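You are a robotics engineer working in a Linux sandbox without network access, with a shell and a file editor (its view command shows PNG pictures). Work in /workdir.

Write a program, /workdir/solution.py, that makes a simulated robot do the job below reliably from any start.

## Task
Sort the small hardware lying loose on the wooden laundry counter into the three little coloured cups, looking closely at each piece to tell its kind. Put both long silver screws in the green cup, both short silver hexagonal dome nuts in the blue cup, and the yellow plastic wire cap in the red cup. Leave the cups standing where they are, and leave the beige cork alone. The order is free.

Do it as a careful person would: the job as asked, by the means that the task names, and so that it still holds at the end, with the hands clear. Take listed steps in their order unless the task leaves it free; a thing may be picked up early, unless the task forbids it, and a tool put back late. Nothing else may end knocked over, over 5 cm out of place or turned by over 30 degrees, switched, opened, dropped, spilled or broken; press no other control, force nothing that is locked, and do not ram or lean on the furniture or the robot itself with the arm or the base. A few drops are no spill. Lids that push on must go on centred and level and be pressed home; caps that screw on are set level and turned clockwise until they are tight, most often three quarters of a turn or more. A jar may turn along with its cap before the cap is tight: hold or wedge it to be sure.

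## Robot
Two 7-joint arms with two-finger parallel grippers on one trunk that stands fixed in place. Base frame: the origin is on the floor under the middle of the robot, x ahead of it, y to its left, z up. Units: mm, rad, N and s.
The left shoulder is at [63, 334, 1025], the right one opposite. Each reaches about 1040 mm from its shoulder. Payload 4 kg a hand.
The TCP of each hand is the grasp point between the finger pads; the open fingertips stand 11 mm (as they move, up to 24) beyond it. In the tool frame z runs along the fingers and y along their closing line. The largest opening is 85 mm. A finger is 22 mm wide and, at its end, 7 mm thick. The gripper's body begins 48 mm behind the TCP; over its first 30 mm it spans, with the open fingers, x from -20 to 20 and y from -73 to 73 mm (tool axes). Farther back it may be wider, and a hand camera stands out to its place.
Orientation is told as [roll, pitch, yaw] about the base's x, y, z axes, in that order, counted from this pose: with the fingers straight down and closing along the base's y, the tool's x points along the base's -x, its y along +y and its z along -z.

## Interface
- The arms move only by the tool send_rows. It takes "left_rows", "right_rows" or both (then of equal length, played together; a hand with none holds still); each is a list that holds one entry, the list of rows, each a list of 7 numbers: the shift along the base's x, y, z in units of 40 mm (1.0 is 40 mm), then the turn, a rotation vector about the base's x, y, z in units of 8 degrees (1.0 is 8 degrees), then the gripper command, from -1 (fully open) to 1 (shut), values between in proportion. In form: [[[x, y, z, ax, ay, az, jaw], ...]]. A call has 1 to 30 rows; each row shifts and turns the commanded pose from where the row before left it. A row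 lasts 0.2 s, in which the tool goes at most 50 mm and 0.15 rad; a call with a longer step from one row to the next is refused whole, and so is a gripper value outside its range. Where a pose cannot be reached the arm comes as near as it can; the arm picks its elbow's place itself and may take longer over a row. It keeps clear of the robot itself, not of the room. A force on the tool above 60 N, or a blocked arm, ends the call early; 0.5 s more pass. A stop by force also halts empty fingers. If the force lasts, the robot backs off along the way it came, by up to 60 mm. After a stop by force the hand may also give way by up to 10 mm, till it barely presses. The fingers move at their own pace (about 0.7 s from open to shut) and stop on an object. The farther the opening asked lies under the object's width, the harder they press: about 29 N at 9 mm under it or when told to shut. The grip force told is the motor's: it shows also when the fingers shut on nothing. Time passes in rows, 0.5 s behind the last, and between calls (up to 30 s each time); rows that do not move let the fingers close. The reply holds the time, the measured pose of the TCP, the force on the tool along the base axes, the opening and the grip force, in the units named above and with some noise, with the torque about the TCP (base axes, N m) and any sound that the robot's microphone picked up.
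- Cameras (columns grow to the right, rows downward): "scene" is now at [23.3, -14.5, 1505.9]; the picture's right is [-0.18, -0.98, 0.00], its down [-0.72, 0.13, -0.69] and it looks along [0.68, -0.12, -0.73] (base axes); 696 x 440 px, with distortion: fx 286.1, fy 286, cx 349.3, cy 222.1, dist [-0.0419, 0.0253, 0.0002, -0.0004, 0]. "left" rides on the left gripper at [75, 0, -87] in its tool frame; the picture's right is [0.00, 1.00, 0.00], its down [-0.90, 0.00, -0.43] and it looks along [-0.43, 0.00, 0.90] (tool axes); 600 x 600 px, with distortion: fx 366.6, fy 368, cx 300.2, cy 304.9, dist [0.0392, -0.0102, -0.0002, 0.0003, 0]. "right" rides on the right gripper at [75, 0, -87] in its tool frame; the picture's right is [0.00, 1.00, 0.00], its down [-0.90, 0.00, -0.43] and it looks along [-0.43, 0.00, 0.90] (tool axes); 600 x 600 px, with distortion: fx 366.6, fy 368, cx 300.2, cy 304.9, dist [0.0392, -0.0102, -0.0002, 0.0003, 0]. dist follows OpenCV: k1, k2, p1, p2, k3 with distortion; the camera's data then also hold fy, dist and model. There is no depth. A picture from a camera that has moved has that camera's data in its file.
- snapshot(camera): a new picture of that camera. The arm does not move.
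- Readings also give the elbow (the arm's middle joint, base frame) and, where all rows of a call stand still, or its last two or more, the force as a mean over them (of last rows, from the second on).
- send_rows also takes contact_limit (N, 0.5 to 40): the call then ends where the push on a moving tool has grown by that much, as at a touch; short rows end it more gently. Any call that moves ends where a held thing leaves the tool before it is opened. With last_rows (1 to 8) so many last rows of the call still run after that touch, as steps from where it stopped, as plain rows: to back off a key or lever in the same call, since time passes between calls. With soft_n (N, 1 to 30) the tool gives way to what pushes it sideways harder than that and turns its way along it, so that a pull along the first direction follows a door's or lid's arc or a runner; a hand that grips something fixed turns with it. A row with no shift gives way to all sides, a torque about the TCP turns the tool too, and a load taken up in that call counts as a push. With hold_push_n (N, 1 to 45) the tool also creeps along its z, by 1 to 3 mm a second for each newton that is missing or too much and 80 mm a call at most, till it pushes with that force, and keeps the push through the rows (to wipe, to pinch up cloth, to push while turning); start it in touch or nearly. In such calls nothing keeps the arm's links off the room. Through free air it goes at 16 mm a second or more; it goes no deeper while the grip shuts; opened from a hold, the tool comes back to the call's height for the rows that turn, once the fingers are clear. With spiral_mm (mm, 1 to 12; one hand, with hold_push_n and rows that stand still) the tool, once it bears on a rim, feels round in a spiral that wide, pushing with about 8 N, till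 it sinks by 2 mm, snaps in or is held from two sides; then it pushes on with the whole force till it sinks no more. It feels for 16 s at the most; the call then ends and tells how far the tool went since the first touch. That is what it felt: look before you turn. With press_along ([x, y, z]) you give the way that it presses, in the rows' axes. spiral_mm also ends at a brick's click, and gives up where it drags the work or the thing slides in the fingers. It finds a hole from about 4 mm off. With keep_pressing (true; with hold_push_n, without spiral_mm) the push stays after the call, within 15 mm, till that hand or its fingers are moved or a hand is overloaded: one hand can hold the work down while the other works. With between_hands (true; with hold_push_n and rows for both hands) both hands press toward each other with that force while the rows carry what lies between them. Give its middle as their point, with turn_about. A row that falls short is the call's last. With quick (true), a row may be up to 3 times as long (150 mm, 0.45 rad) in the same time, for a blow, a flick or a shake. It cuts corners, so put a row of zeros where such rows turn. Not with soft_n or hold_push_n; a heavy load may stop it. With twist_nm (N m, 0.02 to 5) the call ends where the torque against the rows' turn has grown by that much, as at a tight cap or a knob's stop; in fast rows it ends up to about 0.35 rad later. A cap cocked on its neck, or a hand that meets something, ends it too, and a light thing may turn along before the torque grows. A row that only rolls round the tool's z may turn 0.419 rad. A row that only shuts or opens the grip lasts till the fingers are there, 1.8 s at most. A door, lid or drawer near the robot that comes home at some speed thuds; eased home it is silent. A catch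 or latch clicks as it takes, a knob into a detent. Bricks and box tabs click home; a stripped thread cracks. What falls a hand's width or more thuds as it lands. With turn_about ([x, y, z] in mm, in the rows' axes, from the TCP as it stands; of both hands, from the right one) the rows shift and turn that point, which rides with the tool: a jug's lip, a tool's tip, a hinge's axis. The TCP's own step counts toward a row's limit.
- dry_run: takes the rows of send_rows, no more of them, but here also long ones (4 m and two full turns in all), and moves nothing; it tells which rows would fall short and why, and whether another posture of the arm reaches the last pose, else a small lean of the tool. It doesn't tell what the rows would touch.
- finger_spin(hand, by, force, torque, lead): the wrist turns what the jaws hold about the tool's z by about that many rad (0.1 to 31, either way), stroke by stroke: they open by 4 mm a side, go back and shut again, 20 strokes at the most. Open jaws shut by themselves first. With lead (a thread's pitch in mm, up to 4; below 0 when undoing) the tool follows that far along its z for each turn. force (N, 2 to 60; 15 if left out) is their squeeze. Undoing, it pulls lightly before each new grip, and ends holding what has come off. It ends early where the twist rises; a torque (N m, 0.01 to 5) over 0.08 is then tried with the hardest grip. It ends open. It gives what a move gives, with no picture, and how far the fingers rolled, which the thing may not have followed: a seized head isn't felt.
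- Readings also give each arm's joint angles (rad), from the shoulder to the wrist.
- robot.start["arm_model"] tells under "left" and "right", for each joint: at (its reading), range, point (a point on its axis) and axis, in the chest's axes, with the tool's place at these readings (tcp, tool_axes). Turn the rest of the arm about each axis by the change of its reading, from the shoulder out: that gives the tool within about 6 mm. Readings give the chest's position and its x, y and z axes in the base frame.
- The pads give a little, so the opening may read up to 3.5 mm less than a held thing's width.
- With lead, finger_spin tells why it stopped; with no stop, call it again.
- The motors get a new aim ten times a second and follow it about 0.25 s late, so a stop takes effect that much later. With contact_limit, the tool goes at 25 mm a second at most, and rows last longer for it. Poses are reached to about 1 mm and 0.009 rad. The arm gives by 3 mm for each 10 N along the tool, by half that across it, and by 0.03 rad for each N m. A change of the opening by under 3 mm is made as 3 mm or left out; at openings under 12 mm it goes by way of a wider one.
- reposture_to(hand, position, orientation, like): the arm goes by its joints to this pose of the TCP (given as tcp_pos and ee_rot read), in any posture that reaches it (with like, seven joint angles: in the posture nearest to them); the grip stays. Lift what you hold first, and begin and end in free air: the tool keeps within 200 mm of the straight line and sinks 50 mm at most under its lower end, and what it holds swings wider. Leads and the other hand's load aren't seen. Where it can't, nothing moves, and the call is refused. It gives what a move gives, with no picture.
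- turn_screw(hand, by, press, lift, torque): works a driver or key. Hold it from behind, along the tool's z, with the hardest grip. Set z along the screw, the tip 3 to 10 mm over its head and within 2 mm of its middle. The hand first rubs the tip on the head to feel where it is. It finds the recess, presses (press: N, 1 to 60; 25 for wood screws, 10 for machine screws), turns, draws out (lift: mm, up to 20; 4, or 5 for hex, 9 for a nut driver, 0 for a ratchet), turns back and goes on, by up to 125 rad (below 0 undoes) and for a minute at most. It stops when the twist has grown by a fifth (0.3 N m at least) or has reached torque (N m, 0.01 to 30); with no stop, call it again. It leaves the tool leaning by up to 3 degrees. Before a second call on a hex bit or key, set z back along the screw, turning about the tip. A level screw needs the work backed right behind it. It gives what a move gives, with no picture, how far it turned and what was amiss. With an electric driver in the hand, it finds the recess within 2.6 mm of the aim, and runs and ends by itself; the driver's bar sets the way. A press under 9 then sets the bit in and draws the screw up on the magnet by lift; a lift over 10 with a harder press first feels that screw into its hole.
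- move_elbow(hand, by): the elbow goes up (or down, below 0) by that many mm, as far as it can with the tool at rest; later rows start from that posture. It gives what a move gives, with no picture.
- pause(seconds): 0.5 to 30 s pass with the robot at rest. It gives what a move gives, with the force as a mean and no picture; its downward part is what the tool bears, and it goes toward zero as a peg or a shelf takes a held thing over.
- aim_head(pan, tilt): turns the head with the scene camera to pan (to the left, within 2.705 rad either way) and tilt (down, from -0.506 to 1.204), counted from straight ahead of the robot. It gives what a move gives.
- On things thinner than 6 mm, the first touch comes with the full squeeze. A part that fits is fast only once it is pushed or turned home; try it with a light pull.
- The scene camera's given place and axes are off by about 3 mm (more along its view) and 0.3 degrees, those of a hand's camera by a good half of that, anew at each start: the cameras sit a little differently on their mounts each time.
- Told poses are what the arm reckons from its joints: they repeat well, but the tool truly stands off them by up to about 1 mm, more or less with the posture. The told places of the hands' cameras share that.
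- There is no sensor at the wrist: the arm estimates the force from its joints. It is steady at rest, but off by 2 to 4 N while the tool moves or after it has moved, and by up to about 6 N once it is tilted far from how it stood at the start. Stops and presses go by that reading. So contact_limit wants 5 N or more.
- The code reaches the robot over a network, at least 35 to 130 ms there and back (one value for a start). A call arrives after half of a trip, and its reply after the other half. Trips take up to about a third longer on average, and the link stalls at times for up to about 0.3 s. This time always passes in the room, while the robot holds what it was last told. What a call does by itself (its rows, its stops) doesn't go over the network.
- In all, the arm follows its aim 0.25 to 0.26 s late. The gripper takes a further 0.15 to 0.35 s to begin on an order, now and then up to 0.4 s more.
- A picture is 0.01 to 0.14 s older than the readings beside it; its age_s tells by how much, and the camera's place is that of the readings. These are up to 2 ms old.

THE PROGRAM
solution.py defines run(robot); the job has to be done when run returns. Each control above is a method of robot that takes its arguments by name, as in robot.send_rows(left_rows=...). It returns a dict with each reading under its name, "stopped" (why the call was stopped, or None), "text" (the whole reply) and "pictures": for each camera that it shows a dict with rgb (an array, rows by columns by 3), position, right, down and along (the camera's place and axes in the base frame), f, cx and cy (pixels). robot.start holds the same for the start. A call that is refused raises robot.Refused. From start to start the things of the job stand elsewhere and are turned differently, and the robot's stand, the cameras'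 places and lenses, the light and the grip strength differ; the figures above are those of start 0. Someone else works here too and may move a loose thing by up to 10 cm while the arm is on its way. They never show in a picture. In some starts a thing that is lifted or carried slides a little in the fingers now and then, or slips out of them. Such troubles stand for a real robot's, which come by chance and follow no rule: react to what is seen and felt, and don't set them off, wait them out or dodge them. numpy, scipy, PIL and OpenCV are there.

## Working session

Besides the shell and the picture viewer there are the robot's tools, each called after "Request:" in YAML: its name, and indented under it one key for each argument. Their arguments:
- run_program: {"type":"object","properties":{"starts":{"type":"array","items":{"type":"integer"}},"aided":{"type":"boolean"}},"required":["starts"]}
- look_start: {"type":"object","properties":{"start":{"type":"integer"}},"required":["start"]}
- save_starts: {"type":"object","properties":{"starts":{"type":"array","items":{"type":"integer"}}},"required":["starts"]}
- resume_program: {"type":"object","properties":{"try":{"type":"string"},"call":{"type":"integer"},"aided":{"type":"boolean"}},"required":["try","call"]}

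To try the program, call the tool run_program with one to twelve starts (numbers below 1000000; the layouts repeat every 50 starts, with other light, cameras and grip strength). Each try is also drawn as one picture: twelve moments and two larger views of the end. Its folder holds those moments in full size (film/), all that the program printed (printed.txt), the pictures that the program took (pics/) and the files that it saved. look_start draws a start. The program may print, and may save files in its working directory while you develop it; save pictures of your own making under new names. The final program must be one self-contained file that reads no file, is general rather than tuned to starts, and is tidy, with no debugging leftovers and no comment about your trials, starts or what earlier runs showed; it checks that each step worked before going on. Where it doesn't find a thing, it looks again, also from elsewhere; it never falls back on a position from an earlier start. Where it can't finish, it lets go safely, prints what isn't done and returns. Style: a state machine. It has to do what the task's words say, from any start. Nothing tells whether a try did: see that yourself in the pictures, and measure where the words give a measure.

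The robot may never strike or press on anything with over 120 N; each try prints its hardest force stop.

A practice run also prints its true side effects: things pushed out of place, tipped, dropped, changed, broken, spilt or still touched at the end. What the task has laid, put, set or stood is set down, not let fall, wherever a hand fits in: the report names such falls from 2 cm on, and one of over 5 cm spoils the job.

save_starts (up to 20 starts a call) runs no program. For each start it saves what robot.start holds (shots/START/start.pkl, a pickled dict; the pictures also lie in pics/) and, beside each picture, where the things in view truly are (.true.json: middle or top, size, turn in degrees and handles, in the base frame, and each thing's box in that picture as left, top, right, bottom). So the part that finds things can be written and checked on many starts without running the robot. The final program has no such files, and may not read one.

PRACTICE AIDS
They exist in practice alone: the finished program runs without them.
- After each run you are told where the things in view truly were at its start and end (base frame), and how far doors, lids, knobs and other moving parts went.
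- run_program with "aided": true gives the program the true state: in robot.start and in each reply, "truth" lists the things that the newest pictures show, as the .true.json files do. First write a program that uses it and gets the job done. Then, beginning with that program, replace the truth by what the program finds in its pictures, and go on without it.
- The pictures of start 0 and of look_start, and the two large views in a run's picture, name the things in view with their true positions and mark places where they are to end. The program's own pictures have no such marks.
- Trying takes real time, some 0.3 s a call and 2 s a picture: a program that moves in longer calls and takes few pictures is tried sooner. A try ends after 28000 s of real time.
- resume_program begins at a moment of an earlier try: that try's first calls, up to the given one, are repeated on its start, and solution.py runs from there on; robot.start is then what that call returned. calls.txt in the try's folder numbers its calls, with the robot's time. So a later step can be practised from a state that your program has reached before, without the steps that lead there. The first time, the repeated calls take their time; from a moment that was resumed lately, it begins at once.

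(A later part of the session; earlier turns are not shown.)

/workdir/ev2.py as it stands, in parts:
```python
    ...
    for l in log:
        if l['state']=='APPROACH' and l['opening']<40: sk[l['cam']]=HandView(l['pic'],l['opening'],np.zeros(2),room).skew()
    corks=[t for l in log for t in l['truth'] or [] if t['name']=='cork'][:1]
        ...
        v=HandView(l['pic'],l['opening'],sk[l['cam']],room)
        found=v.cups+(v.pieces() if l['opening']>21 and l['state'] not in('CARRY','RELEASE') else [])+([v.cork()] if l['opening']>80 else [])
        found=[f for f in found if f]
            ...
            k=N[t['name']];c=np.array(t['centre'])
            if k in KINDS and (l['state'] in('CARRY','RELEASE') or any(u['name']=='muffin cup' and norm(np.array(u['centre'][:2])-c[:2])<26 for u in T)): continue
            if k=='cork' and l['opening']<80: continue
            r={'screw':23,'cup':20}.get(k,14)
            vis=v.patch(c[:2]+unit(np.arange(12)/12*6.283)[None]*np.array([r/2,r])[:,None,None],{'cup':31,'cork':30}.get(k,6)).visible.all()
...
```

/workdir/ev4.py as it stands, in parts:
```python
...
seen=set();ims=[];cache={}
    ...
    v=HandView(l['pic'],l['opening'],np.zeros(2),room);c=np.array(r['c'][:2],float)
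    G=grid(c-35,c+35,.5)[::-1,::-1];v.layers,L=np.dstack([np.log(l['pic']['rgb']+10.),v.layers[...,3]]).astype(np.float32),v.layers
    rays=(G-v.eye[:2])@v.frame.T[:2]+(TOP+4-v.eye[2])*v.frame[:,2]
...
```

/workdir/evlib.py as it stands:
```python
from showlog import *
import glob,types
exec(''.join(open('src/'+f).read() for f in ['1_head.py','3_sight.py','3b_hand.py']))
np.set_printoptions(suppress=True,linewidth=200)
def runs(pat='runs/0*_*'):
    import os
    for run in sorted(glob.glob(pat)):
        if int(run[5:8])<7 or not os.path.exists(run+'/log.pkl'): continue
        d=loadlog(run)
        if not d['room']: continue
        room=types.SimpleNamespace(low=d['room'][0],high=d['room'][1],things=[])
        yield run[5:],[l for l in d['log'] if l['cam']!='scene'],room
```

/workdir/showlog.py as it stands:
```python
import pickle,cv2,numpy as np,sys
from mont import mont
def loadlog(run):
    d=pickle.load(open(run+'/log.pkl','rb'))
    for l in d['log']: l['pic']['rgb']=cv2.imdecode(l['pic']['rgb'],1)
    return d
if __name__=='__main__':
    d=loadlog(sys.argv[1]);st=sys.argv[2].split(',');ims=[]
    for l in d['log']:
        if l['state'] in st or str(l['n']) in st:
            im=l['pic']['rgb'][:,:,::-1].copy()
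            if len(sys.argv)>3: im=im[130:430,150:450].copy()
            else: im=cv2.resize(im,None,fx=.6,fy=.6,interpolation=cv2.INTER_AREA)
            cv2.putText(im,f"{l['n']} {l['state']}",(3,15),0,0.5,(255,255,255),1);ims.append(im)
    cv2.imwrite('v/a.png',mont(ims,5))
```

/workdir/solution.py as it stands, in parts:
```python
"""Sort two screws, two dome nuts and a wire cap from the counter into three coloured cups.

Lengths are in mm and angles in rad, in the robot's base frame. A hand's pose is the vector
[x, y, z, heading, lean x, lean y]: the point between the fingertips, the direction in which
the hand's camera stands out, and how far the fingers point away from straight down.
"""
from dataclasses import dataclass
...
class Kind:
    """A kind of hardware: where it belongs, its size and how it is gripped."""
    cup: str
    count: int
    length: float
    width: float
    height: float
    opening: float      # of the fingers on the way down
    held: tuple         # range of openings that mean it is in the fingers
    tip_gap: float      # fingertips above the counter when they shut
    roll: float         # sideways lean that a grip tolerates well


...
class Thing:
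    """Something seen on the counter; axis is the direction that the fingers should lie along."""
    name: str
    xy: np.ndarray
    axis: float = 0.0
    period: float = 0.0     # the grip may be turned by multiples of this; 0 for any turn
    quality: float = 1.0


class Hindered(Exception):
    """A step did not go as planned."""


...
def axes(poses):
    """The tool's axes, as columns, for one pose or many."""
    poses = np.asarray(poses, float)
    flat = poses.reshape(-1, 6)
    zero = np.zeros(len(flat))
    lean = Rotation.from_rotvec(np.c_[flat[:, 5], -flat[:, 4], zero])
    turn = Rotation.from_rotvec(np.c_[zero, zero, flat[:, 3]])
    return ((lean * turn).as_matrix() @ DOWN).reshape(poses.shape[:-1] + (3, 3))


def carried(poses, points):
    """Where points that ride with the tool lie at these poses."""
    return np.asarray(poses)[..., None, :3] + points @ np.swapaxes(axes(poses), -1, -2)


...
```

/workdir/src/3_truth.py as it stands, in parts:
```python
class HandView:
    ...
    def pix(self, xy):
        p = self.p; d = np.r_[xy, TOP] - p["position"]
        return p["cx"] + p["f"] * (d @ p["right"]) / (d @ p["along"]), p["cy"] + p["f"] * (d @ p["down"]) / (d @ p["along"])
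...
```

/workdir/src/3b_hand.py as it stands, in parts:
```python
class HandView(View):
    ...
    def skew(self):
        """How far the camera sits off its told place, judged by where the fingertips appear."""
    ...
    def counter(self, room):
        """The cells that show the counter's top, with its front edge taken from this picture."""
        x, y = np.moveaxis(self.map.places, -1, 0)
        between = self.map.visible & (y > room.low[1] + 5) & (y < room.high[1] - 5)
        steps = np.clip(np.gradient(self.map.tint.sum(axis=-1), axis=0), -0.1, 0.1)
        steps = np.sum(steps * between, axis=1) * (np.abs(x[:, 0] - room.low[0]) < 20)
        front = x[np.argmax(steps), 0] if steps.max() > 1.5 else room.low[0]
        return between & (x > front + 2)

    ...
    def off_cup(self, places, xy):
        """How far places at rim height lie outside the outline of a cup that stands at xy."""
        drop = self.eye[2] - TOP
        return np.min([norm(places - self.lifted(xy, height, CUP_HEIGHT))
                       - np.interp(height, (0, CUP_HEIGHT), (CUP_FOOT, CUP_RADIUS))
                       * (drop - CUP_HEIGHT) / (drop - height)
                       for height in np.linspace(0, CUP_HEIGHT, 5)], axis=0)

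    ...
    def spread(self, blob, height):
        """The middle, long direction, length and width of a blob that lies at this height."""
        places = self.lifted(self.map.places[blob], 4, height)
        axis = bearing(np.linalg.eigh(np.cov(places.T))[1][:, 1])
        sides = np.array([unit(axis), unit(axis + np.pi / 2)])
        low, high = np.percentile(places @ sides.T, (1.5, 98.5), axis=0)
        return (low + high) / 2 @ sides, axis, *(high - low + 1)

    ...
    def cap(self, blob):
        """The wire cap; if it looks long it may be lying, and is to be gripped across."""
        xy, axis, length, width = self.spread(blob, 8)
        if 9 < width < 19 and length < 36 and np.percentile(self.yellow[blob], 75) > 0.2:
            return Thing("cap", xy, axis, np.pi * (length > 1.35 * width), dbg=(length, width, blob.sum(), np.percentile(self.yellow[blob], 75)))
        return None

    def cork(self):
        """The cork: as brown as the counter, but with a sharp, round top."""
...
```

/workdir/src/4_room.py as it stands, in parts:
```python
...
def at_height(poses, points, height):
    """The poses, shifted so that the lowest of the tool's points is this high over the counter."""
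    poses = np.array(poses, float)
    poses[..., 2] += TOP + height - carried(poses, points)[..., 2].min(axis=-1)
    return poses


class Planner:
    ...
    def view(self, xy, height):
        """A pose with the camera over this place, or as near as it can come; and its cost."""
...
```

View /workdir/v/a.png

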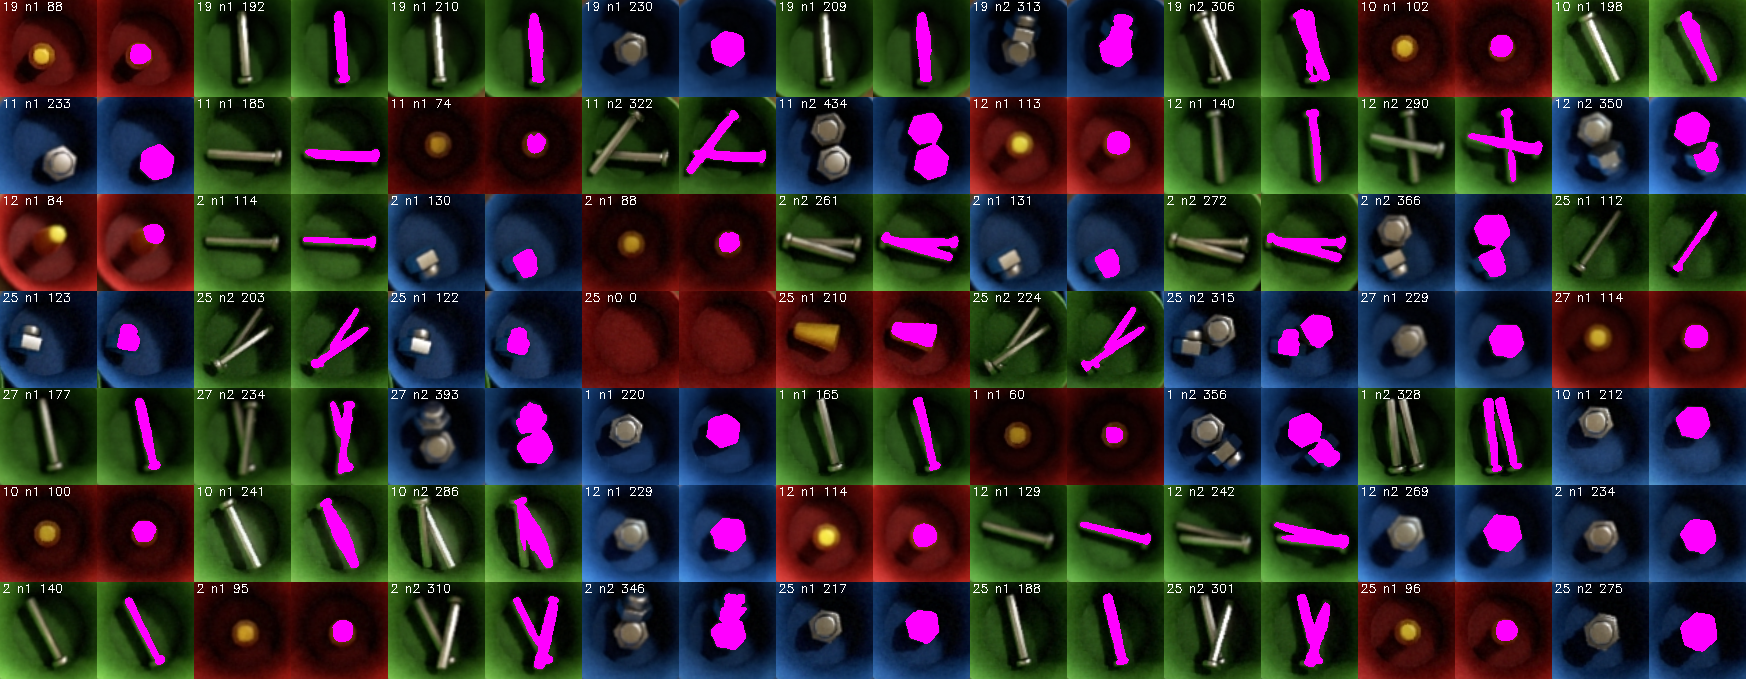

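```bash
cd /workdir; mkdir -p old; cp -r src old/src_v1; cd src; rm 3_truth.py 3b_hand.py
cat > 1_head.py <<'E'
"""Sort two screws, two dome nuts and a wire cap from the counter into three coloured cups.

Lengths are in mm and angles in rad, in the robot's base frame. A hand's pose is the vector
[x, y, z, heading, lean x, lean y]: the point between the fingertips, the direction in which
the hand's camera stands out, and how far the fingers point away from straight down.
"""
from dataclasses import dataclass
from enum import Enum, auto
from itertools import product

import cv2
import numpy as np
from scipy.spatial.transform import Rotation


@dataclass(frozen=True)
class Kind:
    """A kind of hardware: where it belongs, its size and how it is gripped."""
    cup: str
    count: int
    length: float
    width: float
    height: float
    opening: float      # of the fingers on the way down
    held: tuple         # range of openings that mean it is well in the fingers
    tip_gap: float      # fingertips above the counter when they shut
    roll: float         # sideways lean that a grip tolerates well
    spacing: float      # between two of them when they are let go, so that they do not stack


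KINDS = {
    "screw": Kind("green", 2, 37, 9, 7, 22, (2.0, 10.5), 0.6, 0.10, 0),
    "nut": Kind("blue", 2, 18, 18, 13, 31, (11.0, 21.0), 2.0, 0.16, 9),
    "cap": Kind("red", 1, 16, 14, 22, 29, (8.0, 24.0), 2.5, 0.16, 0),
}
CUPS = ("green", "blue", "red")

# The counter and what is on it; heights are counted from the counter's top.
TOP, TOP_THICKNESS = 900.0, 40.0
CUP_HEIGHT, CUP_FLOOR = 31.0, 4.0
CUP_RADIUS, CUP_FOOT = 33.0, 19.0
CUP_ROOM, CUP_FLARE = 14.0, 0.4         # safely free radius on its floor, and its growth with height
CORK_HEIGHT, CORK_RADIUS, CORK_FOOT = 30.0, 8.8, 11.0
LOW, TALL = 30.0, 130.0                 # small things; bulky things such as cans
SIDE_GAP, SIDE_HEIGHT = 30.0, 230.0     # the laundry basket and the wall beside the counter
SHELF_DEPTH, SHELF_HEIGHT = 230.0, 235.0    # what hangs from the back wall
CARRY, TRAVEL = 43.0, 145.0             # fingertips over the small things; over all things

# The robot.
HANDS = ("left", "right")
SHOULDER = {"left": np.array([60.0, 330.0, 1025.0]), "right": np.array([60.0, -330.0, 1025.0])}
PARKED = {"left": np.array([310.0, 400.0, 1190.0, 0, 0, 0]),
          "right": np.array([310.0, -350.0, 1190.0, 0, 0, 0])}
GATE = {"left": np.array([460.0, 150.0, 1170.0, 0, 0.1, 0]),      # on the way from there
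        "right": np.array([460.0, -280.0, 1170.0, 0, 0.1, 0])}
TIP = 24.0                              # nearly shut fingertips beyond the TCP
WRIST = 333.5                           # wrist joint behind the fingertips
REACH = 724.0                           # shoulder to wrist joint, short of a straight arm
WIDE = 85.0
LENS = np.array([75.0, 0.0, -87.0 - TIP])
LENS_AXES = np.array([[0, 1, 0], [-0.9026, 0, -0.4305], [-0.4305, 0, 0.9026]])
DOWN = np.diag([1.0, -1.0, -1.0])


@dataclass(eq=False)
class Thing:
    """Something seen on the counter; axis is the direction that the fingers should lie along."""
    name: str
    xy: np.ndarray
    axis: float = 0.0
    period: float = 0.0     # the grip may be turned by multiples of this; 0 for any turn
    quality: float = 1.0
    dbg: tuple = ()  # DEV


class Hindered(Exception):
    """A step did not go as planned."""


def unit(angle):
    return np.stack([np.cos(angle), np.sin(angle)], axis=-1)


def bearing(vector):
    return np.arctan2(vector[..., 1], vector[..., 0])


def norm(vector):
    return np.linalg.norm(vector, axis=-1)


def wrap(angle, period=2 * np.pi):
    return (angle + period / 2) % period - period / 2


def excess(value, limit, scale):
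    """A cost that is zero up to a limit and grows with the square of what lies beyond."""
    return (np.maximum(value - limit, 0) / scale) ** 2


def combinations(*choices):
    """One array per list of choices; together they run through every combination."""
    return [mesh.ravel() for mesh in np.meshgrid(*choices, indexing="ij")]


def grid(low, high, step):
    spans = [np.arange(a, b + step / 2, step) for a, b in zip(low, high)]
    return np.stack(np.meshgrid(*spans, indexing="ij"), axis=-1)


def axes(poses):
    """The tool's axes, as columns, for one pose or many."""
    poses = np.asarray(poses, float)
    flat = poses.reshape(-1, 6)
    zero = np.zeros(len(flat))
    lean = Rotation.from_rotvec(np.c_[flat[:, 5], -flat[:, 4], zero])
    turn = Rotation.from_rotvec(np.c_[zero, zero, flat[:, 3]])
    return ((lean * turn).as_matrix() @ DOWN).reshape(poses.shape[:-1] + (3, 3))


def carried(poses, points):
    """Where points that ride with the tool lie at these poses."""
    return np.asarray(poses)[..., None, :3] + points @ np.swapaxes(axes(poses), -1, -2)


def shifted(pose, x=0.0, y=0.0, z=0.0):
    return pose + np.array([x, y, z, 0, 0, 0])


def withdrawn(poses, height):
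    """The poses, drawn back along the fingers until they are so much higher."""
    poses = np.array(poses, float)
    along = axes(poses)[..., 2]
    poses[..., :3] += along * height / along[..., 2:]
    return poses


def at_height(poses, points, height):
    """The poses, shifted so that the lowest of the tool's points is this high over the counter."""
    poses = np.array(poses, float)
    poses[..., 2] += TOP + height - carried(poses, points)[..., 2].min(axis=-1)
    return poses
E
cat > 3_sight.py <<'E'


def morph(mask, operation, radius):
    disc = cv2.getStructuringElement(cv2.MORPH_ELLIPSE, (2 * radius + 1,) * 2)
    return cv2.morphologyEx(np.uint8(mask), operation, disc) > 0


def grown(mask, radius):
    return morph(mask, cv2.MORPH_DILATE, radius)


def blobs(mask, least, most=np.inf):
    """The connected parts of a mask whose number of cells lies in a range, largest first."""
    _, labels, stats, _ = cv2.connectedComponentsWithStats(np.uint8(mask))
    return [labels == n for n in np.argsort(-stats[:, 4]) if n and least <= stats[n, 4] <= most]


def local_median(values):
    return cv2.medianBlur(np.uint8(np.clip(values * 80 + 80.5, 0, 255)), 35) / 80 - 1


class Patch:
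    """A picture's colours at a grid of places: tint (log R/G, log G/B), light, and what is in view."""

    def __init__(self, places, layers):
        self.places = places
        self.tint = layers[..., :2] - layers[..., 1:3]
        self.light = layers[..., :3].mean(axis=-1)
        self.visible = np.pad(layers[1:-1, 1:-1, 3] > 0.99, 1)

    def coloured(self, colour):
        warm, yellow = self.tint[..., 0], self.tint[..., 1]
        return self.visible & {"green": (warm < -0.1) & (yellow > 0.25),
                               "blue": (warm < -0.15) & (yellow < -0.15),
                               "red": (warm > 0.55) & (warm > 2 * yellow),
                               "brown": (warm > 0.1) & (warm < 0.6) & (yellow > 0.3) & (yellow < 0.9)}[colour]

    def against_wood(self):
        """The tint's depth along that of the usual wood (0 is grey, 1 is wood), and its hue across it."""
        brown = self.coloured("brown")
        usual = np.median(self.tint[brown], axis=0) if brown.any() else np.array([0.3, 0.55])
        return self.tint @ usual / (usual @ usual), self.tint @ unit(bearing(usual) + np.pi / 2)


class View:
    """A picture, with the means to read it as seen from above."""

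    def __init__(self, picture):
        self.picture = picture
        self.eye = np.array(picture["position"], float)
        self.frame = np.array([picture["right"], picture["down"], picture["along"]])
        logs = np.log(cv2.GaussianBlur(picture["rgb"].astype(np.float32), (0, 0), 0.8) + 10)
        self.layers = np.dstack([logs, np.pad(np.ones_like(logs[1:-1, 1:-1, 0]), 1)])

    def pixels(self, rays):
        """The columns and rows of directions given in the camera's own axes."""
        lens = self.picture
        k1, k2 = lens["dist"][:2]
        flat = rays[..., :2] / np.maximum(rays[..., 2:], 1e-3)
        square = np.minimum(np.sum(flat ** 2, axis=-1, keepdims=True), 2.5)
        flat = flat * (1 + k1 * square + k2 * square ** 2)
        return np.float32(flat * [lens["f"], lens["fy"]] + [lens["cx"], lens["cy"]])

    def sample(self, pixels):
        return cv2.remap(self.layers, pixels, None, cv2.INTER_LINEAR, borderMode=cv2.BORDER_REPLICATE)

    def patch(self, places, height):
        """What the picture shows at a grid of places that lie this high over the counter."""
        rays = (places - self.eye[:2]) @ self.frame.T[:2] + (TOP + height - self.eye[2]) * self.frame[:, 2]
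        return Patch(places, self.sample(self.pixels(rays)))

    def lifted(self, xy, height, new_height):
        """The place at a new height that lies on the same ray."""
        drop = self.eye[2] - TOP
        return self.eye[:2] + (xy - self.eye[:2]) * (drop - new_height) / (drop - height)


def counter_corners(view):
    """The front right and back left corners of the wooden top, from the head's camera."""
    patch = view.patch(grid((200, -900), (1300, 600), 4), 0)
    depth, hue = patch.against_wood()
    parts = blobs(morph(patch.visible & (depth > 0.72) & (np.abs(hue) < 0.25), cv2.MORPH_OPEN, 6), 15000)
    if not parts:
        raise Hindered("the counter is not in view")
    x = patch.places[parts[0].sum(axis=1) > 25, 0, 0]
    y = patch.places[0, parts[0].sum(axis=0) > 25, 1]
    front = view.lifted(np.array([x[0], 0]), 0, -TOP_THICKNESS)[0]      # the front face is wood too
    return np.array([front, y[0]]), np.array([x[-1], y[-1]])


def finger_skew(view, opening):
    """How far a hand's camera sits off its told place, judged by where the fingertips appear."""
    half = opening / 2
    edges = [((10.5, half + y, -2.7), (0, -1)) for y in np.linspace(1, 6, 8)]
    edges += [((x, half, -2.7), (-1, 0)) for x in np.linspace(10, -10, 12)]
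    edges += [((10.5, half + 7, z), (1, 0)) for z in np.linspace(-3, -10, 4)]
    skews = grid((-5, -5), (5, 5), 0.2).reshape(-1, 2)
    contrast = np.zeros(len(skews))
    for (point, outward), side in product(edges, (1, -1)):
        ray = (np.array(point) * [1, side, 1] - LENS) @ LENS_AXES.T
        pixels = view.pixels(ray + np.pad(skews, ((0, 0), (0, 1))))[None]
        step = np.float32(outward) * np.float32([1.5 * side, 1.5])
        contrast += (view.sample(pixels + step) - view.sample(pixels - step))[0, :, 0]
    return skews[np.argmax(contrast)]


class HandView(View):
    """A picture from a hand's camera, mapped to 1 mm cells, and the things on the counter that it shows."""
    LEVEL = 4.0     # the map's height over the counter

    def __init__(self, picture, opening, skew, room):
        super().__init__(picture)
        self.eye -= skew @ self.frame[:2]
        self.layers[grown(self.fingers(opening, skew), 6), 3] = 0
        low = np.clip(self.eye[:2] - 280, room.low - 25, room.high - 25)
        high = np.clip(self.eye[:2] + 280, room.low + 25, room.high + 25)
        self.map = self.patch(grid(low, high, 1), self.LEVEL)
        self.top = self.counter(room)
        self.painted = np.any([self.map.coloured(colour) for colour in CUPS], axis=0)
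        depth, hue = self.map.against_wood()
        self.grey = 1 - depth / np.maximum(local_median(np.where(self.painted, 1, depth)), 0.4)
        self.yellow = hue - np.clip(local_median(np.where(self.painted, 0, hue)), -0.1, 0.1)
        self.wood = self.top & (hue > -0.25) & (hue < 0.17) & (depth > 0.4) & (depth < 2.2) & (self.grey < 0.25)
        self.bare = morph(self.wood & (np.abs(hue) < 0.11) & (depth > 0.64) & (depth < 1.7), cv2.MORPH_OPEN, 3)
        self.cups = [cup for cup in map(self.cup, CUPS) if cup]
        self.things = self.cups + self.pieces() + self.corks()

    def fingers(self, opening, skew):
        """The pixels that the hand itself covers."""
        half = opening / 2
        tip = np.interp(opening, (35, WIDE), (-2, -15))
        pad = [*product((-11, 11), (half, half + 7), (tip, tip - 38))]
        link = [*product((-11, 10), (half + 4, half + 13), (tip - 13, tip - 42))]
        lever = [*product((-14, 16), (half + 2, half + 20), (tip - 38,)),
                 *product((-14, 16), (min(half, 12), 66), (-74,))]
        palm = [*product((-20, 16), (0, 70), (-71, -79))]
        covered = np.zeros(self.layers.shape[:2], np.uint8)
        for part, side in product((pad, link, lever, palm), (1, -1)):
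            rays = (np.array(part) * [1, side, 1] - LENS) @ LENS_AXES.T + np.r_[skew, 0]
            cv2.fillConvexPoly(covered, cv2.convexHull(np.int32(self.pixels(rays).round())), 1)
        return covered > 0

    def counter(self, room):
        """The cells that show the counter's top, with its front edge taken from this picture."""
        x, y = np.moveaxis(self.map.places, -1, 0)
        between = self.map.visible & (y > room.low[1] + 5) & (y < room.high[1] - 5)
        steps = np.clip(np.gradient(self.map.tint.sum(axis=-1), axis=0), -0.1, 0.1)
        steps = np.sum(steps * between, axis=1) * (np.abs(x[:, 0] - room.low[0]) < 20)
        front = x[np.argmax(steps), 0] if steps.max() > 1.5 else room.low[0] - 5
        return between & (x > front + 2)

    def read(self, mask, places):
        """A mask of this view's cells, looked up at a grid of places."""
        index = np.float32(places - self.map.places[0, 0])[..., ::-1].copy()
        return cv2.remap(np.uint8(mask), index, None, cv2.INTER_NEAREST) > 0

    def shows_bare(self, xy):
        return self.read(self.wood, grid(xy - 5, xy + 5, 1)).all()

    def cup(self, colour):
        """The cup of this colour, fitted to its outline; the quality is the share of that seen."""
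        best = None
        for blob in blobs(self.map.coloured(colour), 500)[:3]:
            xy = self.lifted(self.map.places[blob].mean(axis=0), self.LEVEL, CUP_HEIGHT)
            patch = self.patch(grid(xy - 75, xy + 75, 0.5), CUP_HEIGHT)
            shape = morph(patch.coloured(colour), cv2.MORPH_CLOSE, 2)
            outlines, _ = cv2.findContours(np.uint8(shape), cv2.RETR_EXTERNAL, cv2.CHAIN_APPROX_NONE)
            if not outlines:
                continue
            columns, rows = max(outlines, key=cv2.contourArea)[::3, 0].T
            edge = patch.places[rows, columns][~grown(~patch.visible, 3)[rows, columns]]
            if len(edge) < 30:
                continue
            for span, step, slack in ((30, 2, 3), (2.5, 0.25, 1.2)):
                tries = grid(xy - span, xy + span, step).reshape(-1, 1, 2)
                misfit = np.minimum(np.abs(self.off_cup(edge, tries)), slack).sum(axis=1)
                xy = tries[np.argmin(misfit), 0]
            fits = np.abs(self.off_cup(edge, xy)) < 1.5
            share = len(np.unique(np.floor(bearing(edge[fits] - xy) / np.pi * 18))) / 36
            inside = patch.visible & (norm(patch.places - xy) < CUP_RADIUS)
            if (fits.mean() > 0.5 and shape[inside].sum() > 0.6 * inside.sum()
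                    and share > (best.quality if best else 0.23)):
                best = Thing(colour, xy, quality=share)
        return best

    def off_cup(self, places, xy):
        """How far places at rim height lie outside the outline of a cup that stands at xy."""
        drop = self.eye[2] - TOP
        heights = np.linspace(0, CUP_HEIGHT, 5)
        radii = np.linspace(CUP_FOOT, CUP_RADIUS, 5) * (drop - CUP_HEIGHT) / (drop - heights)
        return np.min([norm(places - self.lifted(xy, height, CUP_HEIGHT)) - radius
                       for height, radius in zip(heights, radii)], axis=0)

    def contents(self, cup):
        """The area in square mm that things inside a cup take up."""
        patch = self.patch(grid(cup.xy - 24, cup.xy + 24, 0.5), 12)
        inside = patch.visible & (norm(patch.places - cup.xy) < 24)
        lining = inside & patch.coloured(cup.name)
        if not lining.any():
            raise Hindered(f"the inside of the {cup.name} cup is not in view")
        own = np.median(patch.tint[lining], axis=0)
        other = (patch.tint @ own / (own @ own) < 0.55) & (patch.light > np.median(patch.light[lining]) + 0.15)
        self.dbg = morph(inside & other, cv2.MORPH_OPEN, 1)  # DEV
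        return morph(inside & other, cv2.MORPH_OPEN, 1).sum() / 4

    def pieces(self):
        """The hardware that lies loose and in full view, with wood around it."""
        hidden, walls = ~self.map.visible, np.zeros_like(self.top)
        rims = self.lifted(self.map.places, self.LEVEL, CUP_HEIGHT)
        for cup in self.cups:
            near = norm(rims - cup.xy) < 2 * CUP_RADIUS
            walls[near] |= self.off_cup(rims[near], cup.xy) < 2.5
            hidden = hidden | (norm(rims - cup.xy) < CUP_RADIUS + 1)
        ground = self.top & ~hidden & ~grown(self.painted, 1)
        metal = ground & (self.grey > 0.2) & (np.abs(self.yellow) < 0.2)
        plastic = ground & (self.yellow > 0.13)
        found = []
        for mask, tell in ((metal, self.screw_or_nut), (plastic, self.cap)):
            for blob in blobs(morph(morph(mask, cv2.MORPH_CLOSE, 1), cv2.MORPH_OPEN, 1), 55, 900):
                around = grown(blob, 6) & ~grown(blob, 2) & ~walls
                wood = around & self.wood
                if (not hidden[grown(blob, 1)].any() and wood.sum() > 0.4 * around.sum()
                        and wood.sum() > 0.9 * np.sum(around & self.top & ~metal & ~plastic)
                        and np.percentile(self.map.light[blob], 90) > np.median(self.map.light[wood]) - 0.5):
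                    found.append(tell(blob))
        return [piece for piece in found if piece]

    def spread(self, blob, height):
        """The middle, long direction, length and width of a blob that lies at this height."""
        places = self.lifted(self.map.places[blob], self.LEVEL, height)
        axis = bearing(np.linalg.eigh(np.cov(places.T))[1][:, 1])
        sides = np.array([unit(axis), unit(axis + np.pi / 2)])
        low, high = np.percentile(places @ sides.T, (1.5, 98.5), axis=0)
        return (low + high) / 2 @ sides, axis, *(high - low + 1)

    def screw_or_nut(self, blob):
        """Tells a long, thin screw from a short nut with facets, and finds the nut's flats."""
        if np.percentile(self.grey[blob], 75) < 0.4:
            return None
        xy, axis, length, width = self.spread(blob, 4)
        if 28 < length < 46 and 3.5 < width < 12:
            return Thing("screw", xy, axis, np.pi
                         , dbg=(length, width, blob.sum(), np.percentile(self.grey[blob], 75))  # DEV
                         )
        xy, _, length, width = self.spread(blob, 9)
        patch = self.patch(grid(xy - 12, xy + 12, 0.3), 8)
        radius = norm(patch.places - xy)
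        if length > 23 or width < max(7.5, length / 2) or patch.light[radius < 6.5].std() < 0.08:
            return None
        slopes = [np.gradient(layer) for layer in (patch.light, 2 * patch.tint.sum(axis=-1))]
        slopes = np.concatenate([(x + 1j * y)[np.abs(radius - 8.7) < 2] for x, y in slopes])
        flats = np.sum(np.abs(slopes) ** 1.5 * np.exp(6j * np.angle(slopes)))
        return Thing("nut", xy, np.angle(flats) / 6 + np.pi / 2, np.pi / 3
                     , dbg=(length, width, blob.sum(), np.percentile(self.grey[blob], 75), patch.light[radius < 6.5].std())  # DEV
                     )

    def cap(self, blob):
        """The wire cap; if it looks long it may be lying, and is to be gripped across."""
        xy, axis, length, width = self.spread(blob, 8)
        if 9 < width < 19 and length < 36 and np.percentile(self.yellow[blob], 75) > 0.2:
            return Thing("cap", xy, axis, np.pi * (length > 1.35 * width)
                         , dbg=(length, width, blob.sum(), np.percentile(self.yellow[blob], 75))  # DEV
                         )
        return None

    def corks(self):
        """The cork, if in view: as brown as the counter, but with a light, sharp, round top."""
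        patch = self.patch(self.map.places, CORK_HEIGHT)
        x, y = np.gradient(patch.light)
        slopes = (x + 1j * y) / np.sqrt(x ** 2 + y ** 2 + 0.03 ** 2)
        offsets = grid((-12, -12), (12, 12), 1)
        ring = np.exp(-(norm(offsets) - CORK_RADIUS) ** 2 / 0.8)
        ring = -ring / ring.sum() * np.exp(1j * bearing(offsets))
        score = cv2.filter2D(slopes.real, -1, ring.real) + cv2.filter2D(slopes.imag, -1, ring.imag)
        depth, hue = patch.against_wood()
        score *= morph(patch.visible & (np.abs(hue) < 0.15) & (depth > 0.55), cv2.MORPH_ERODE, 10)
        best = np.unravel_index(np.argmax(score), score.shape)
        return [Thing("cork", patch.places[best], quality=score[best])] if score[best] > 0.3 else []
E
cd ..; sed -i "s/'3_sight.py','3b_hand.py'/'3_sight.py'/" evlib.py
python3 - <<'E'
def sub(f,a,b):
    s=open(f).read(); assert s.count(a)==1,(f,a,s.count(a)); open(f,'w').write(s.replace(a,b))
sub('ev2.py',"HandView(l['pic'],l['opening'],np.zeros(2),room).skew()","finger_skew(View(l['pic']),l['opening'])")
sub('ev2.py',"v.cups+(v.pieces() if l['opening']>21 and l['state'] not in('CARRY','RELEASE') else [])+([v.cork()] if l['opening']>80 else [])","v.things")
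sub('ev2.py',"        if k=='cork' and l['opening']<80: continue\n","")
sub('ev2.py',"            if k in KINDS and (l['state'] in('CARRY','RELEASE') or any(","            if k in KINDS and (c[2]>925 or any(")
sub('ev2.py',"    r={'screw'","        r={'screw'")
sub('evlib.py',"room=types.SimpleNamespace(low=d['room'][0],","room=types.SimpleNamespace(low=counter_corners(View(d['log'][0]['pic']))[0],")
sub('ev4.py',"v.layers,L=np.dstack([np.log(l['pic']['rgb']+10.),v.layers[...,3]]).astype(np.float32),v.layers","")
E
grep -n "r={'screw'" -B3 ev2.py | cut -c1-90; python3 - <<'E'
import sys;sys.path.insert(0,'/workdir')
from evlib import *
for run in sorted(glob.glob('runs/00[789]*')):
    d=loadlog(run);T=[t for l in d['log'] for t in l['truth'] or [] if 'root' in t['name']][0]['centre']
    print(run,np.concatenate(counter_corners(View(d['log'][0]['pic']))).round()-np.tile(np.array(T[:2])-[560,-510],2))
E
```

```text
17-        for t in T:
18-            k=N[t['name']];c=np.array(t['centre'])
19-            if k in KINDS and (c[2]>925 or any(u['name']=='muffin cup' and norm(np.arra
20:                    r={'screw':23,'cup':20}.get(k,14)
runs/007_start19 [ 455. -692. 1098.  296.]
runs/008_start10 [ 454. -696. 1096.  292.]
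runs/008_start11 [ 454. -684. 1088.  292.]
runs/008_start12 [ 457. -694. 1102.  294.]
runs/008_start2 [ 454. -684. 1092.  300.]
runs/008_start25 [ 453. -686. 1086.  290.]
runs/008_start27 [ 455. -686. 1090.  294.]
runs/009_start1 [ 454. -684. 1096.  296.]
runs/009_start10 [ 454. -696. 1096.  292.]
runs/009_start12 [ 457. -694. 1102.  298.]
runs/009_start2 [ 454. -684. 1092.  300.]
runs/009_start25 [ 453. -686. 1086.  290.]
runs/009_start3 [ 454. -688. 1100.  300.]
```

```bash
cd /workdir; ls; cat src/1_head.py; cat src/2_arms.py
```

```text
__pycache__
ev0.py
ev1.py
ev2.py
ev3.py
ev4.py
ev5.py
ev6.py
ev7.py
ev8.py
evall.sh
evlib.py
fing.py
fing2.py
geo.py
kin.py
mont.py
old
pics
runs
shots
showlog.py
solution.py
src
start0
t1.py
t2.py
t3.py
tr.py
trace.py
v
"""Sort two screws, two dome nuts and a wire cap from the counter into three coloured cups.

Lengths are in mm and angles in rad, in the robot's base frame. A hand's pose is the vector
[x, y, z, heading, lean x, lean y]: the point between the fingertips, the direction in which
the hand's camera stands out, and how far the fingers point away from straight down.
"""
from dataclasses import dataclass
from enum import Enum, auto
from itertools import product

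import cv2
import numpy as np
from scipy.spatial.transform import Rotation


@dataclass(frozen=True)
class Kind:
    """A kind of hardware: where it belongs, its size and how it is gripped."""
    cup: str
    count: int
    length: float
    width: float
    height: float
    opening: float      # of the fingers on the way down
    held: tuple         # range of openings that mean it is well in the fingers
    tip_gap: float      # fingertips above the counter when they shut
    roll: float         # sideways lean that a grip tolerates well
    spacing: float      # between two of them when they are let go, so that they do not stack


KINDS = {
    "screw": Kind("green", 2, 37, 9, 7, 22, (2.0, 10.5), 0.6, 0.10, 0),
    "nut": Kind("blue", 2, 18, 18, 13, 31, (11.0, 21.0), 2.0, 0.16, 9),
    "cap": Kind("red", 1, 16, 14, 22, 29, (8.0, 24.0), 2.5, 0.16, 0),
}
CUPS = ("green", "blue", "red")

# The counter and what is on it; heights are counted from the counter's top.
TOP, TOP_THICKNESS = 900.0, 40.0
CUP_HEIGHT, CUP_FLOOR = 31.0, 4.0
CUP_RADIUS, CUP_FOOT = 33.0, 19.0
CUP_ROOM, CUP_FLARE = 14.0, 0.4         # safely free radius on its floor, and its growth with height
CORK_HEIGHT, CORK_RADIUS, CORK_FOOT = 30.0, 8.8, 11.0
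LOW, TALL = 30.0, 130.0                 # small things; bulky things such as cans
SIDE_GAP, SIDE_HEIGHT = 30.0, 230.0     # the laundry basket and the wall beside the counter
SHELF_DEPTH, SHELF_HEIGHT = 230.0, 235.0    # what hangs from the back wall
CARRY, TRAVEL = 43.0, 145.0             # fingertips over the small things; over all things

# The robot.
HANDS = ("left", "right")
SHOULDER = {"left": np.array([60.0, 330.0, 1025.0]), "right": np.array([60.0, -330.0, 1025.0])}
PARKED = {"left": np.array([310.0, 400.0, 1190.0, 0, 0, 0]),
          "right": np.array([310.0, -350.0, 1190.0, 0, 0, 0])}
GATE = {"left": np.array([460.0, 150.0, 1170.0, 0, 0.1, 0]),      # on the way from there
        "right": np.array([460.0, -280.0, 1170.0, 0, 0.1, 0])}
TIP = 24.0                              # nearly shut fingertips beyond the TCP
WRIST = 333.5                           # wrist joint behind the fingertips
REACH = 724.0                           # shoulder to wrist joint, short of a straight arm
WIDE = 85.0
LENS = np.array([75.0, 0.0, -87.0 - TIP])
LENS_AXES = np.array([[0, 1, 0], [-0.9026, 0, -0.4305], [-0.4305, 0, 0.9026]])
DOWN = np.diag([1.0, -1.0, -1.0])


@dataclass(eq=False)
class Thing:
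    """Something seen on the counter; axis is the direction that the fingers should lie along."""
    name: str
    xy: np.ndarray
    axis: float = 0.0
    period: float = 0.0     # the grip may be turned by multiples of this; 0 for any turn
    quality: float = 1.0
    dbg: tuple = ()  # DEV


class Hindered(Exception):
    """A step did not go as planned."""


def unit(angle):
    return np.stack([np.cos(angle), np.sin(angle)], axis=-1)


def bearing(vector):
    return np.arctan2(vector[..., 1], vector[..., 0])


def norm(vector):
    return np.linalg.norm(vector, axis=-1)


def wrap(angle, period=2 * np.pi):
    return (angle + period / 2) % period - period / 2


def excess(value, limit, scale):
    """A cost that is zero up to a limit and grows with the square of what lies beyond."""
    return (np.maximum(value - limit, 0) / scale) ** 2


def combinations(*choices):
    """One array per list of choices; together they run through every combination."""
    return [mesh.ravel() for mesh in np.meshgrid(*choices, indexing="ij")]


def grid(low, high, step):
    spans = [np.arange(a, b + step / 2, step) for a, b in zip(low, high)]
    return np.stack(np.meshgrid(*spans, indexing="ij"), axis=-1)


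def axes(poses):
    """The tool's axes, as columns, for one pose or many."""
    poses = np.asarray(poses, float)
    flat = poses.reshape(-1, 6)
    zero = np.zeros(len(flat))
    lean = Rotation.from_rotvec(np.c_[flat[:, 5], -flat[:, 4], zero])
    turn = Rotation.from_rotvec(np.c_[zero, zero, flat[:, 3]])
    return ((lean * turn).as_matrix() @ DOWN).reshape(poses.shape[:-1] + (3, 3))


def carried(poses, points):
    """Where points that ride with the tool lie at these poses."""
    return np.asarray(poses)[..., None, :3] + points @ np.swapaxes(axes(poses), -1, -2)


def shifted(pose, x=0.0, y=0.0, z=0.0):
    return pose + np.array([x, y, z, 0, 0, 0])


def withdrawn(poses, height):
    """The poses, drawn back along the fingers until they are so much higher."""
    poses = np.array(poses, float)
    along = axes(poses)[..., 2]
    poses[..., :3] += along * height / along[..., 2:]
    return poses


def at_height(poses, points, height):
    """The poses, shifted so that the lowest of the tool's points is this high over the counter."""
    poses = np.array(poses, float)
    poses[..., 2] += TOP + height - carried(poses, points)[..., 2].min(axis=-1)
    return poses
class Arms:
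    """Moves the hands along straight lines and keeps the latest readings."""

    def __init__(self, robot):
        self.robot = robot
        self.now = robot.start
        self.asked = {hand: WIDE for hand in HANDS}
        self.aim = {hand: None for hand in HANDS}   # the commanded pose, where the hand is held off it
        self.twist_sign = {hand: np.sign(robot.start["arm_model"][hand]["axis"][6][2]) for hand in HANDS}

    def pose(self, hand):
        tool = Rotation.from_euler("xyz", self.now[hand + "_ee_rot"]).as_matrix() @ np.diag([-1, 1, -1])
        along = tool[:, 2]
        lean = unit(bearing(along)) * np.arctan2(norm(along[:2]), -along[2])
        upright = Rotation.from_rotvec([-lean[1], lean[0], 0]).apply(tool[:, 0])
        tip = self.now[hand + "_tcp_pos"] + TIP * along
        # The last joint is mid-range with the camera away from the shoulder; it tells the full turns.
        rough = bearing(tip - SHOULDER[hand]) + self.twist_sign[hand] * self.now[hand + "_joint angles"][6]
        return np.r_[tip, rough + wrap(bearing(upright) - rough), lean]

    def opening(self, hand):
        return self.now[hand + "_gripper_width"]

    def rows(self, hand, waypoints, step):
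        """Rows for send_rows that lead from the hand's pose through the waypoints."""
        poses = [self.pose(hand) if self.aim[hand] is None else self.aim[hand]]
        self.aim[hand] = None
        for goal in waypoints:
            change = goal - poses[-1]
            count = max(norm(change[:3]) / step, (abs(change[3]) + norm(change[4:])) / 0.14, 1)
            poses.extend(np.linspace(poses[-1], goal, int(np.ceil(count)) + 1)[1:])
        tools = axes(poses)
        shifts = np.diff(np.array(poses)[:, :3] - TIP * tools[:, :, 2], axis=0) / 40
        turns = Rotation.from_matrix(tools[1:] @ tools[:-1].transpose(0, 2, 1)).as_rotvec()
        jaw = np.full(len(shifts), 1 - 2 * self.asked[hand] / WIDE)
        return np.c_[shifts, turns / np.radians(8), jaw].tolist()

    def send(self, hand, rows, **options):
        """Plays the rows; returns why they were stopped, if they were."""
        for first in range(0, len(rows), 30):
            self.now = self.robot.send_rows(**{hand + "_rows": [rows[first:first + 30]]}, **options)
            if self.now["stopped"]:
                return self.now["stopped"]
        return None

    def move(self, hand, *waypoints, opening=None, step=42.0, **options):
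        """Moves through free air, and checks that the hand arrived."""
        if opening is not None:
            self.asked[hand] = opening
        stopped = self.send(hand, self.rows(hand, waypoints, step), **options)
        miss = self.pose(hand) - waypoints[-1]
        if stopped or norm(miss[:3]) > 5 or norm(miss[3:]) > 0.06:
            raise Hindered(stopped or f"the {hand} hand fell {norm(miss[:3]):.0f} mm short")

    def fold(self, hand):
        """Goes to the parking place by the joints, into the posture with the elbow up."""
        place = PARKED[hand][:3] + [0, 0, TIP]
        swing = self.twist_sign[hand] * bearing(place - SHOULDER[hand])
        self.now = self.robot.reposture_to(hand=hand, position=place.tolist(), orientation=[0, 0, np.pi],
                                           like=[swing, -0.1, 0, 1.42, 0, 1.82, -swing])
        if self.now["stopped"]:
            raise Hindered(self.now["stopped"])

    def feel(self, hand, goal, step):
        """Moves gently towards the goal; returns whether a touch ended the move."""
        stopped = self.send(hand, self.rows(hand, [goal], step), contact_limit=5.5)
        if not stopped and norm(self.pose(hand)[:3] - goal[:3]) > 1.5:
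            self.aim[hand] = goal
        return bool(stopped)

    def grip(self, hand, opening):
        """Drives the fingers to this opening with the hand at rest; returns the opening reached."""
        self.asked[hand] = opening
        self.send(hand, [[0, 0, 0, 0, 0, 0, 1 - 2 * opening / WIDE]])
        return self.opening(hand)
```

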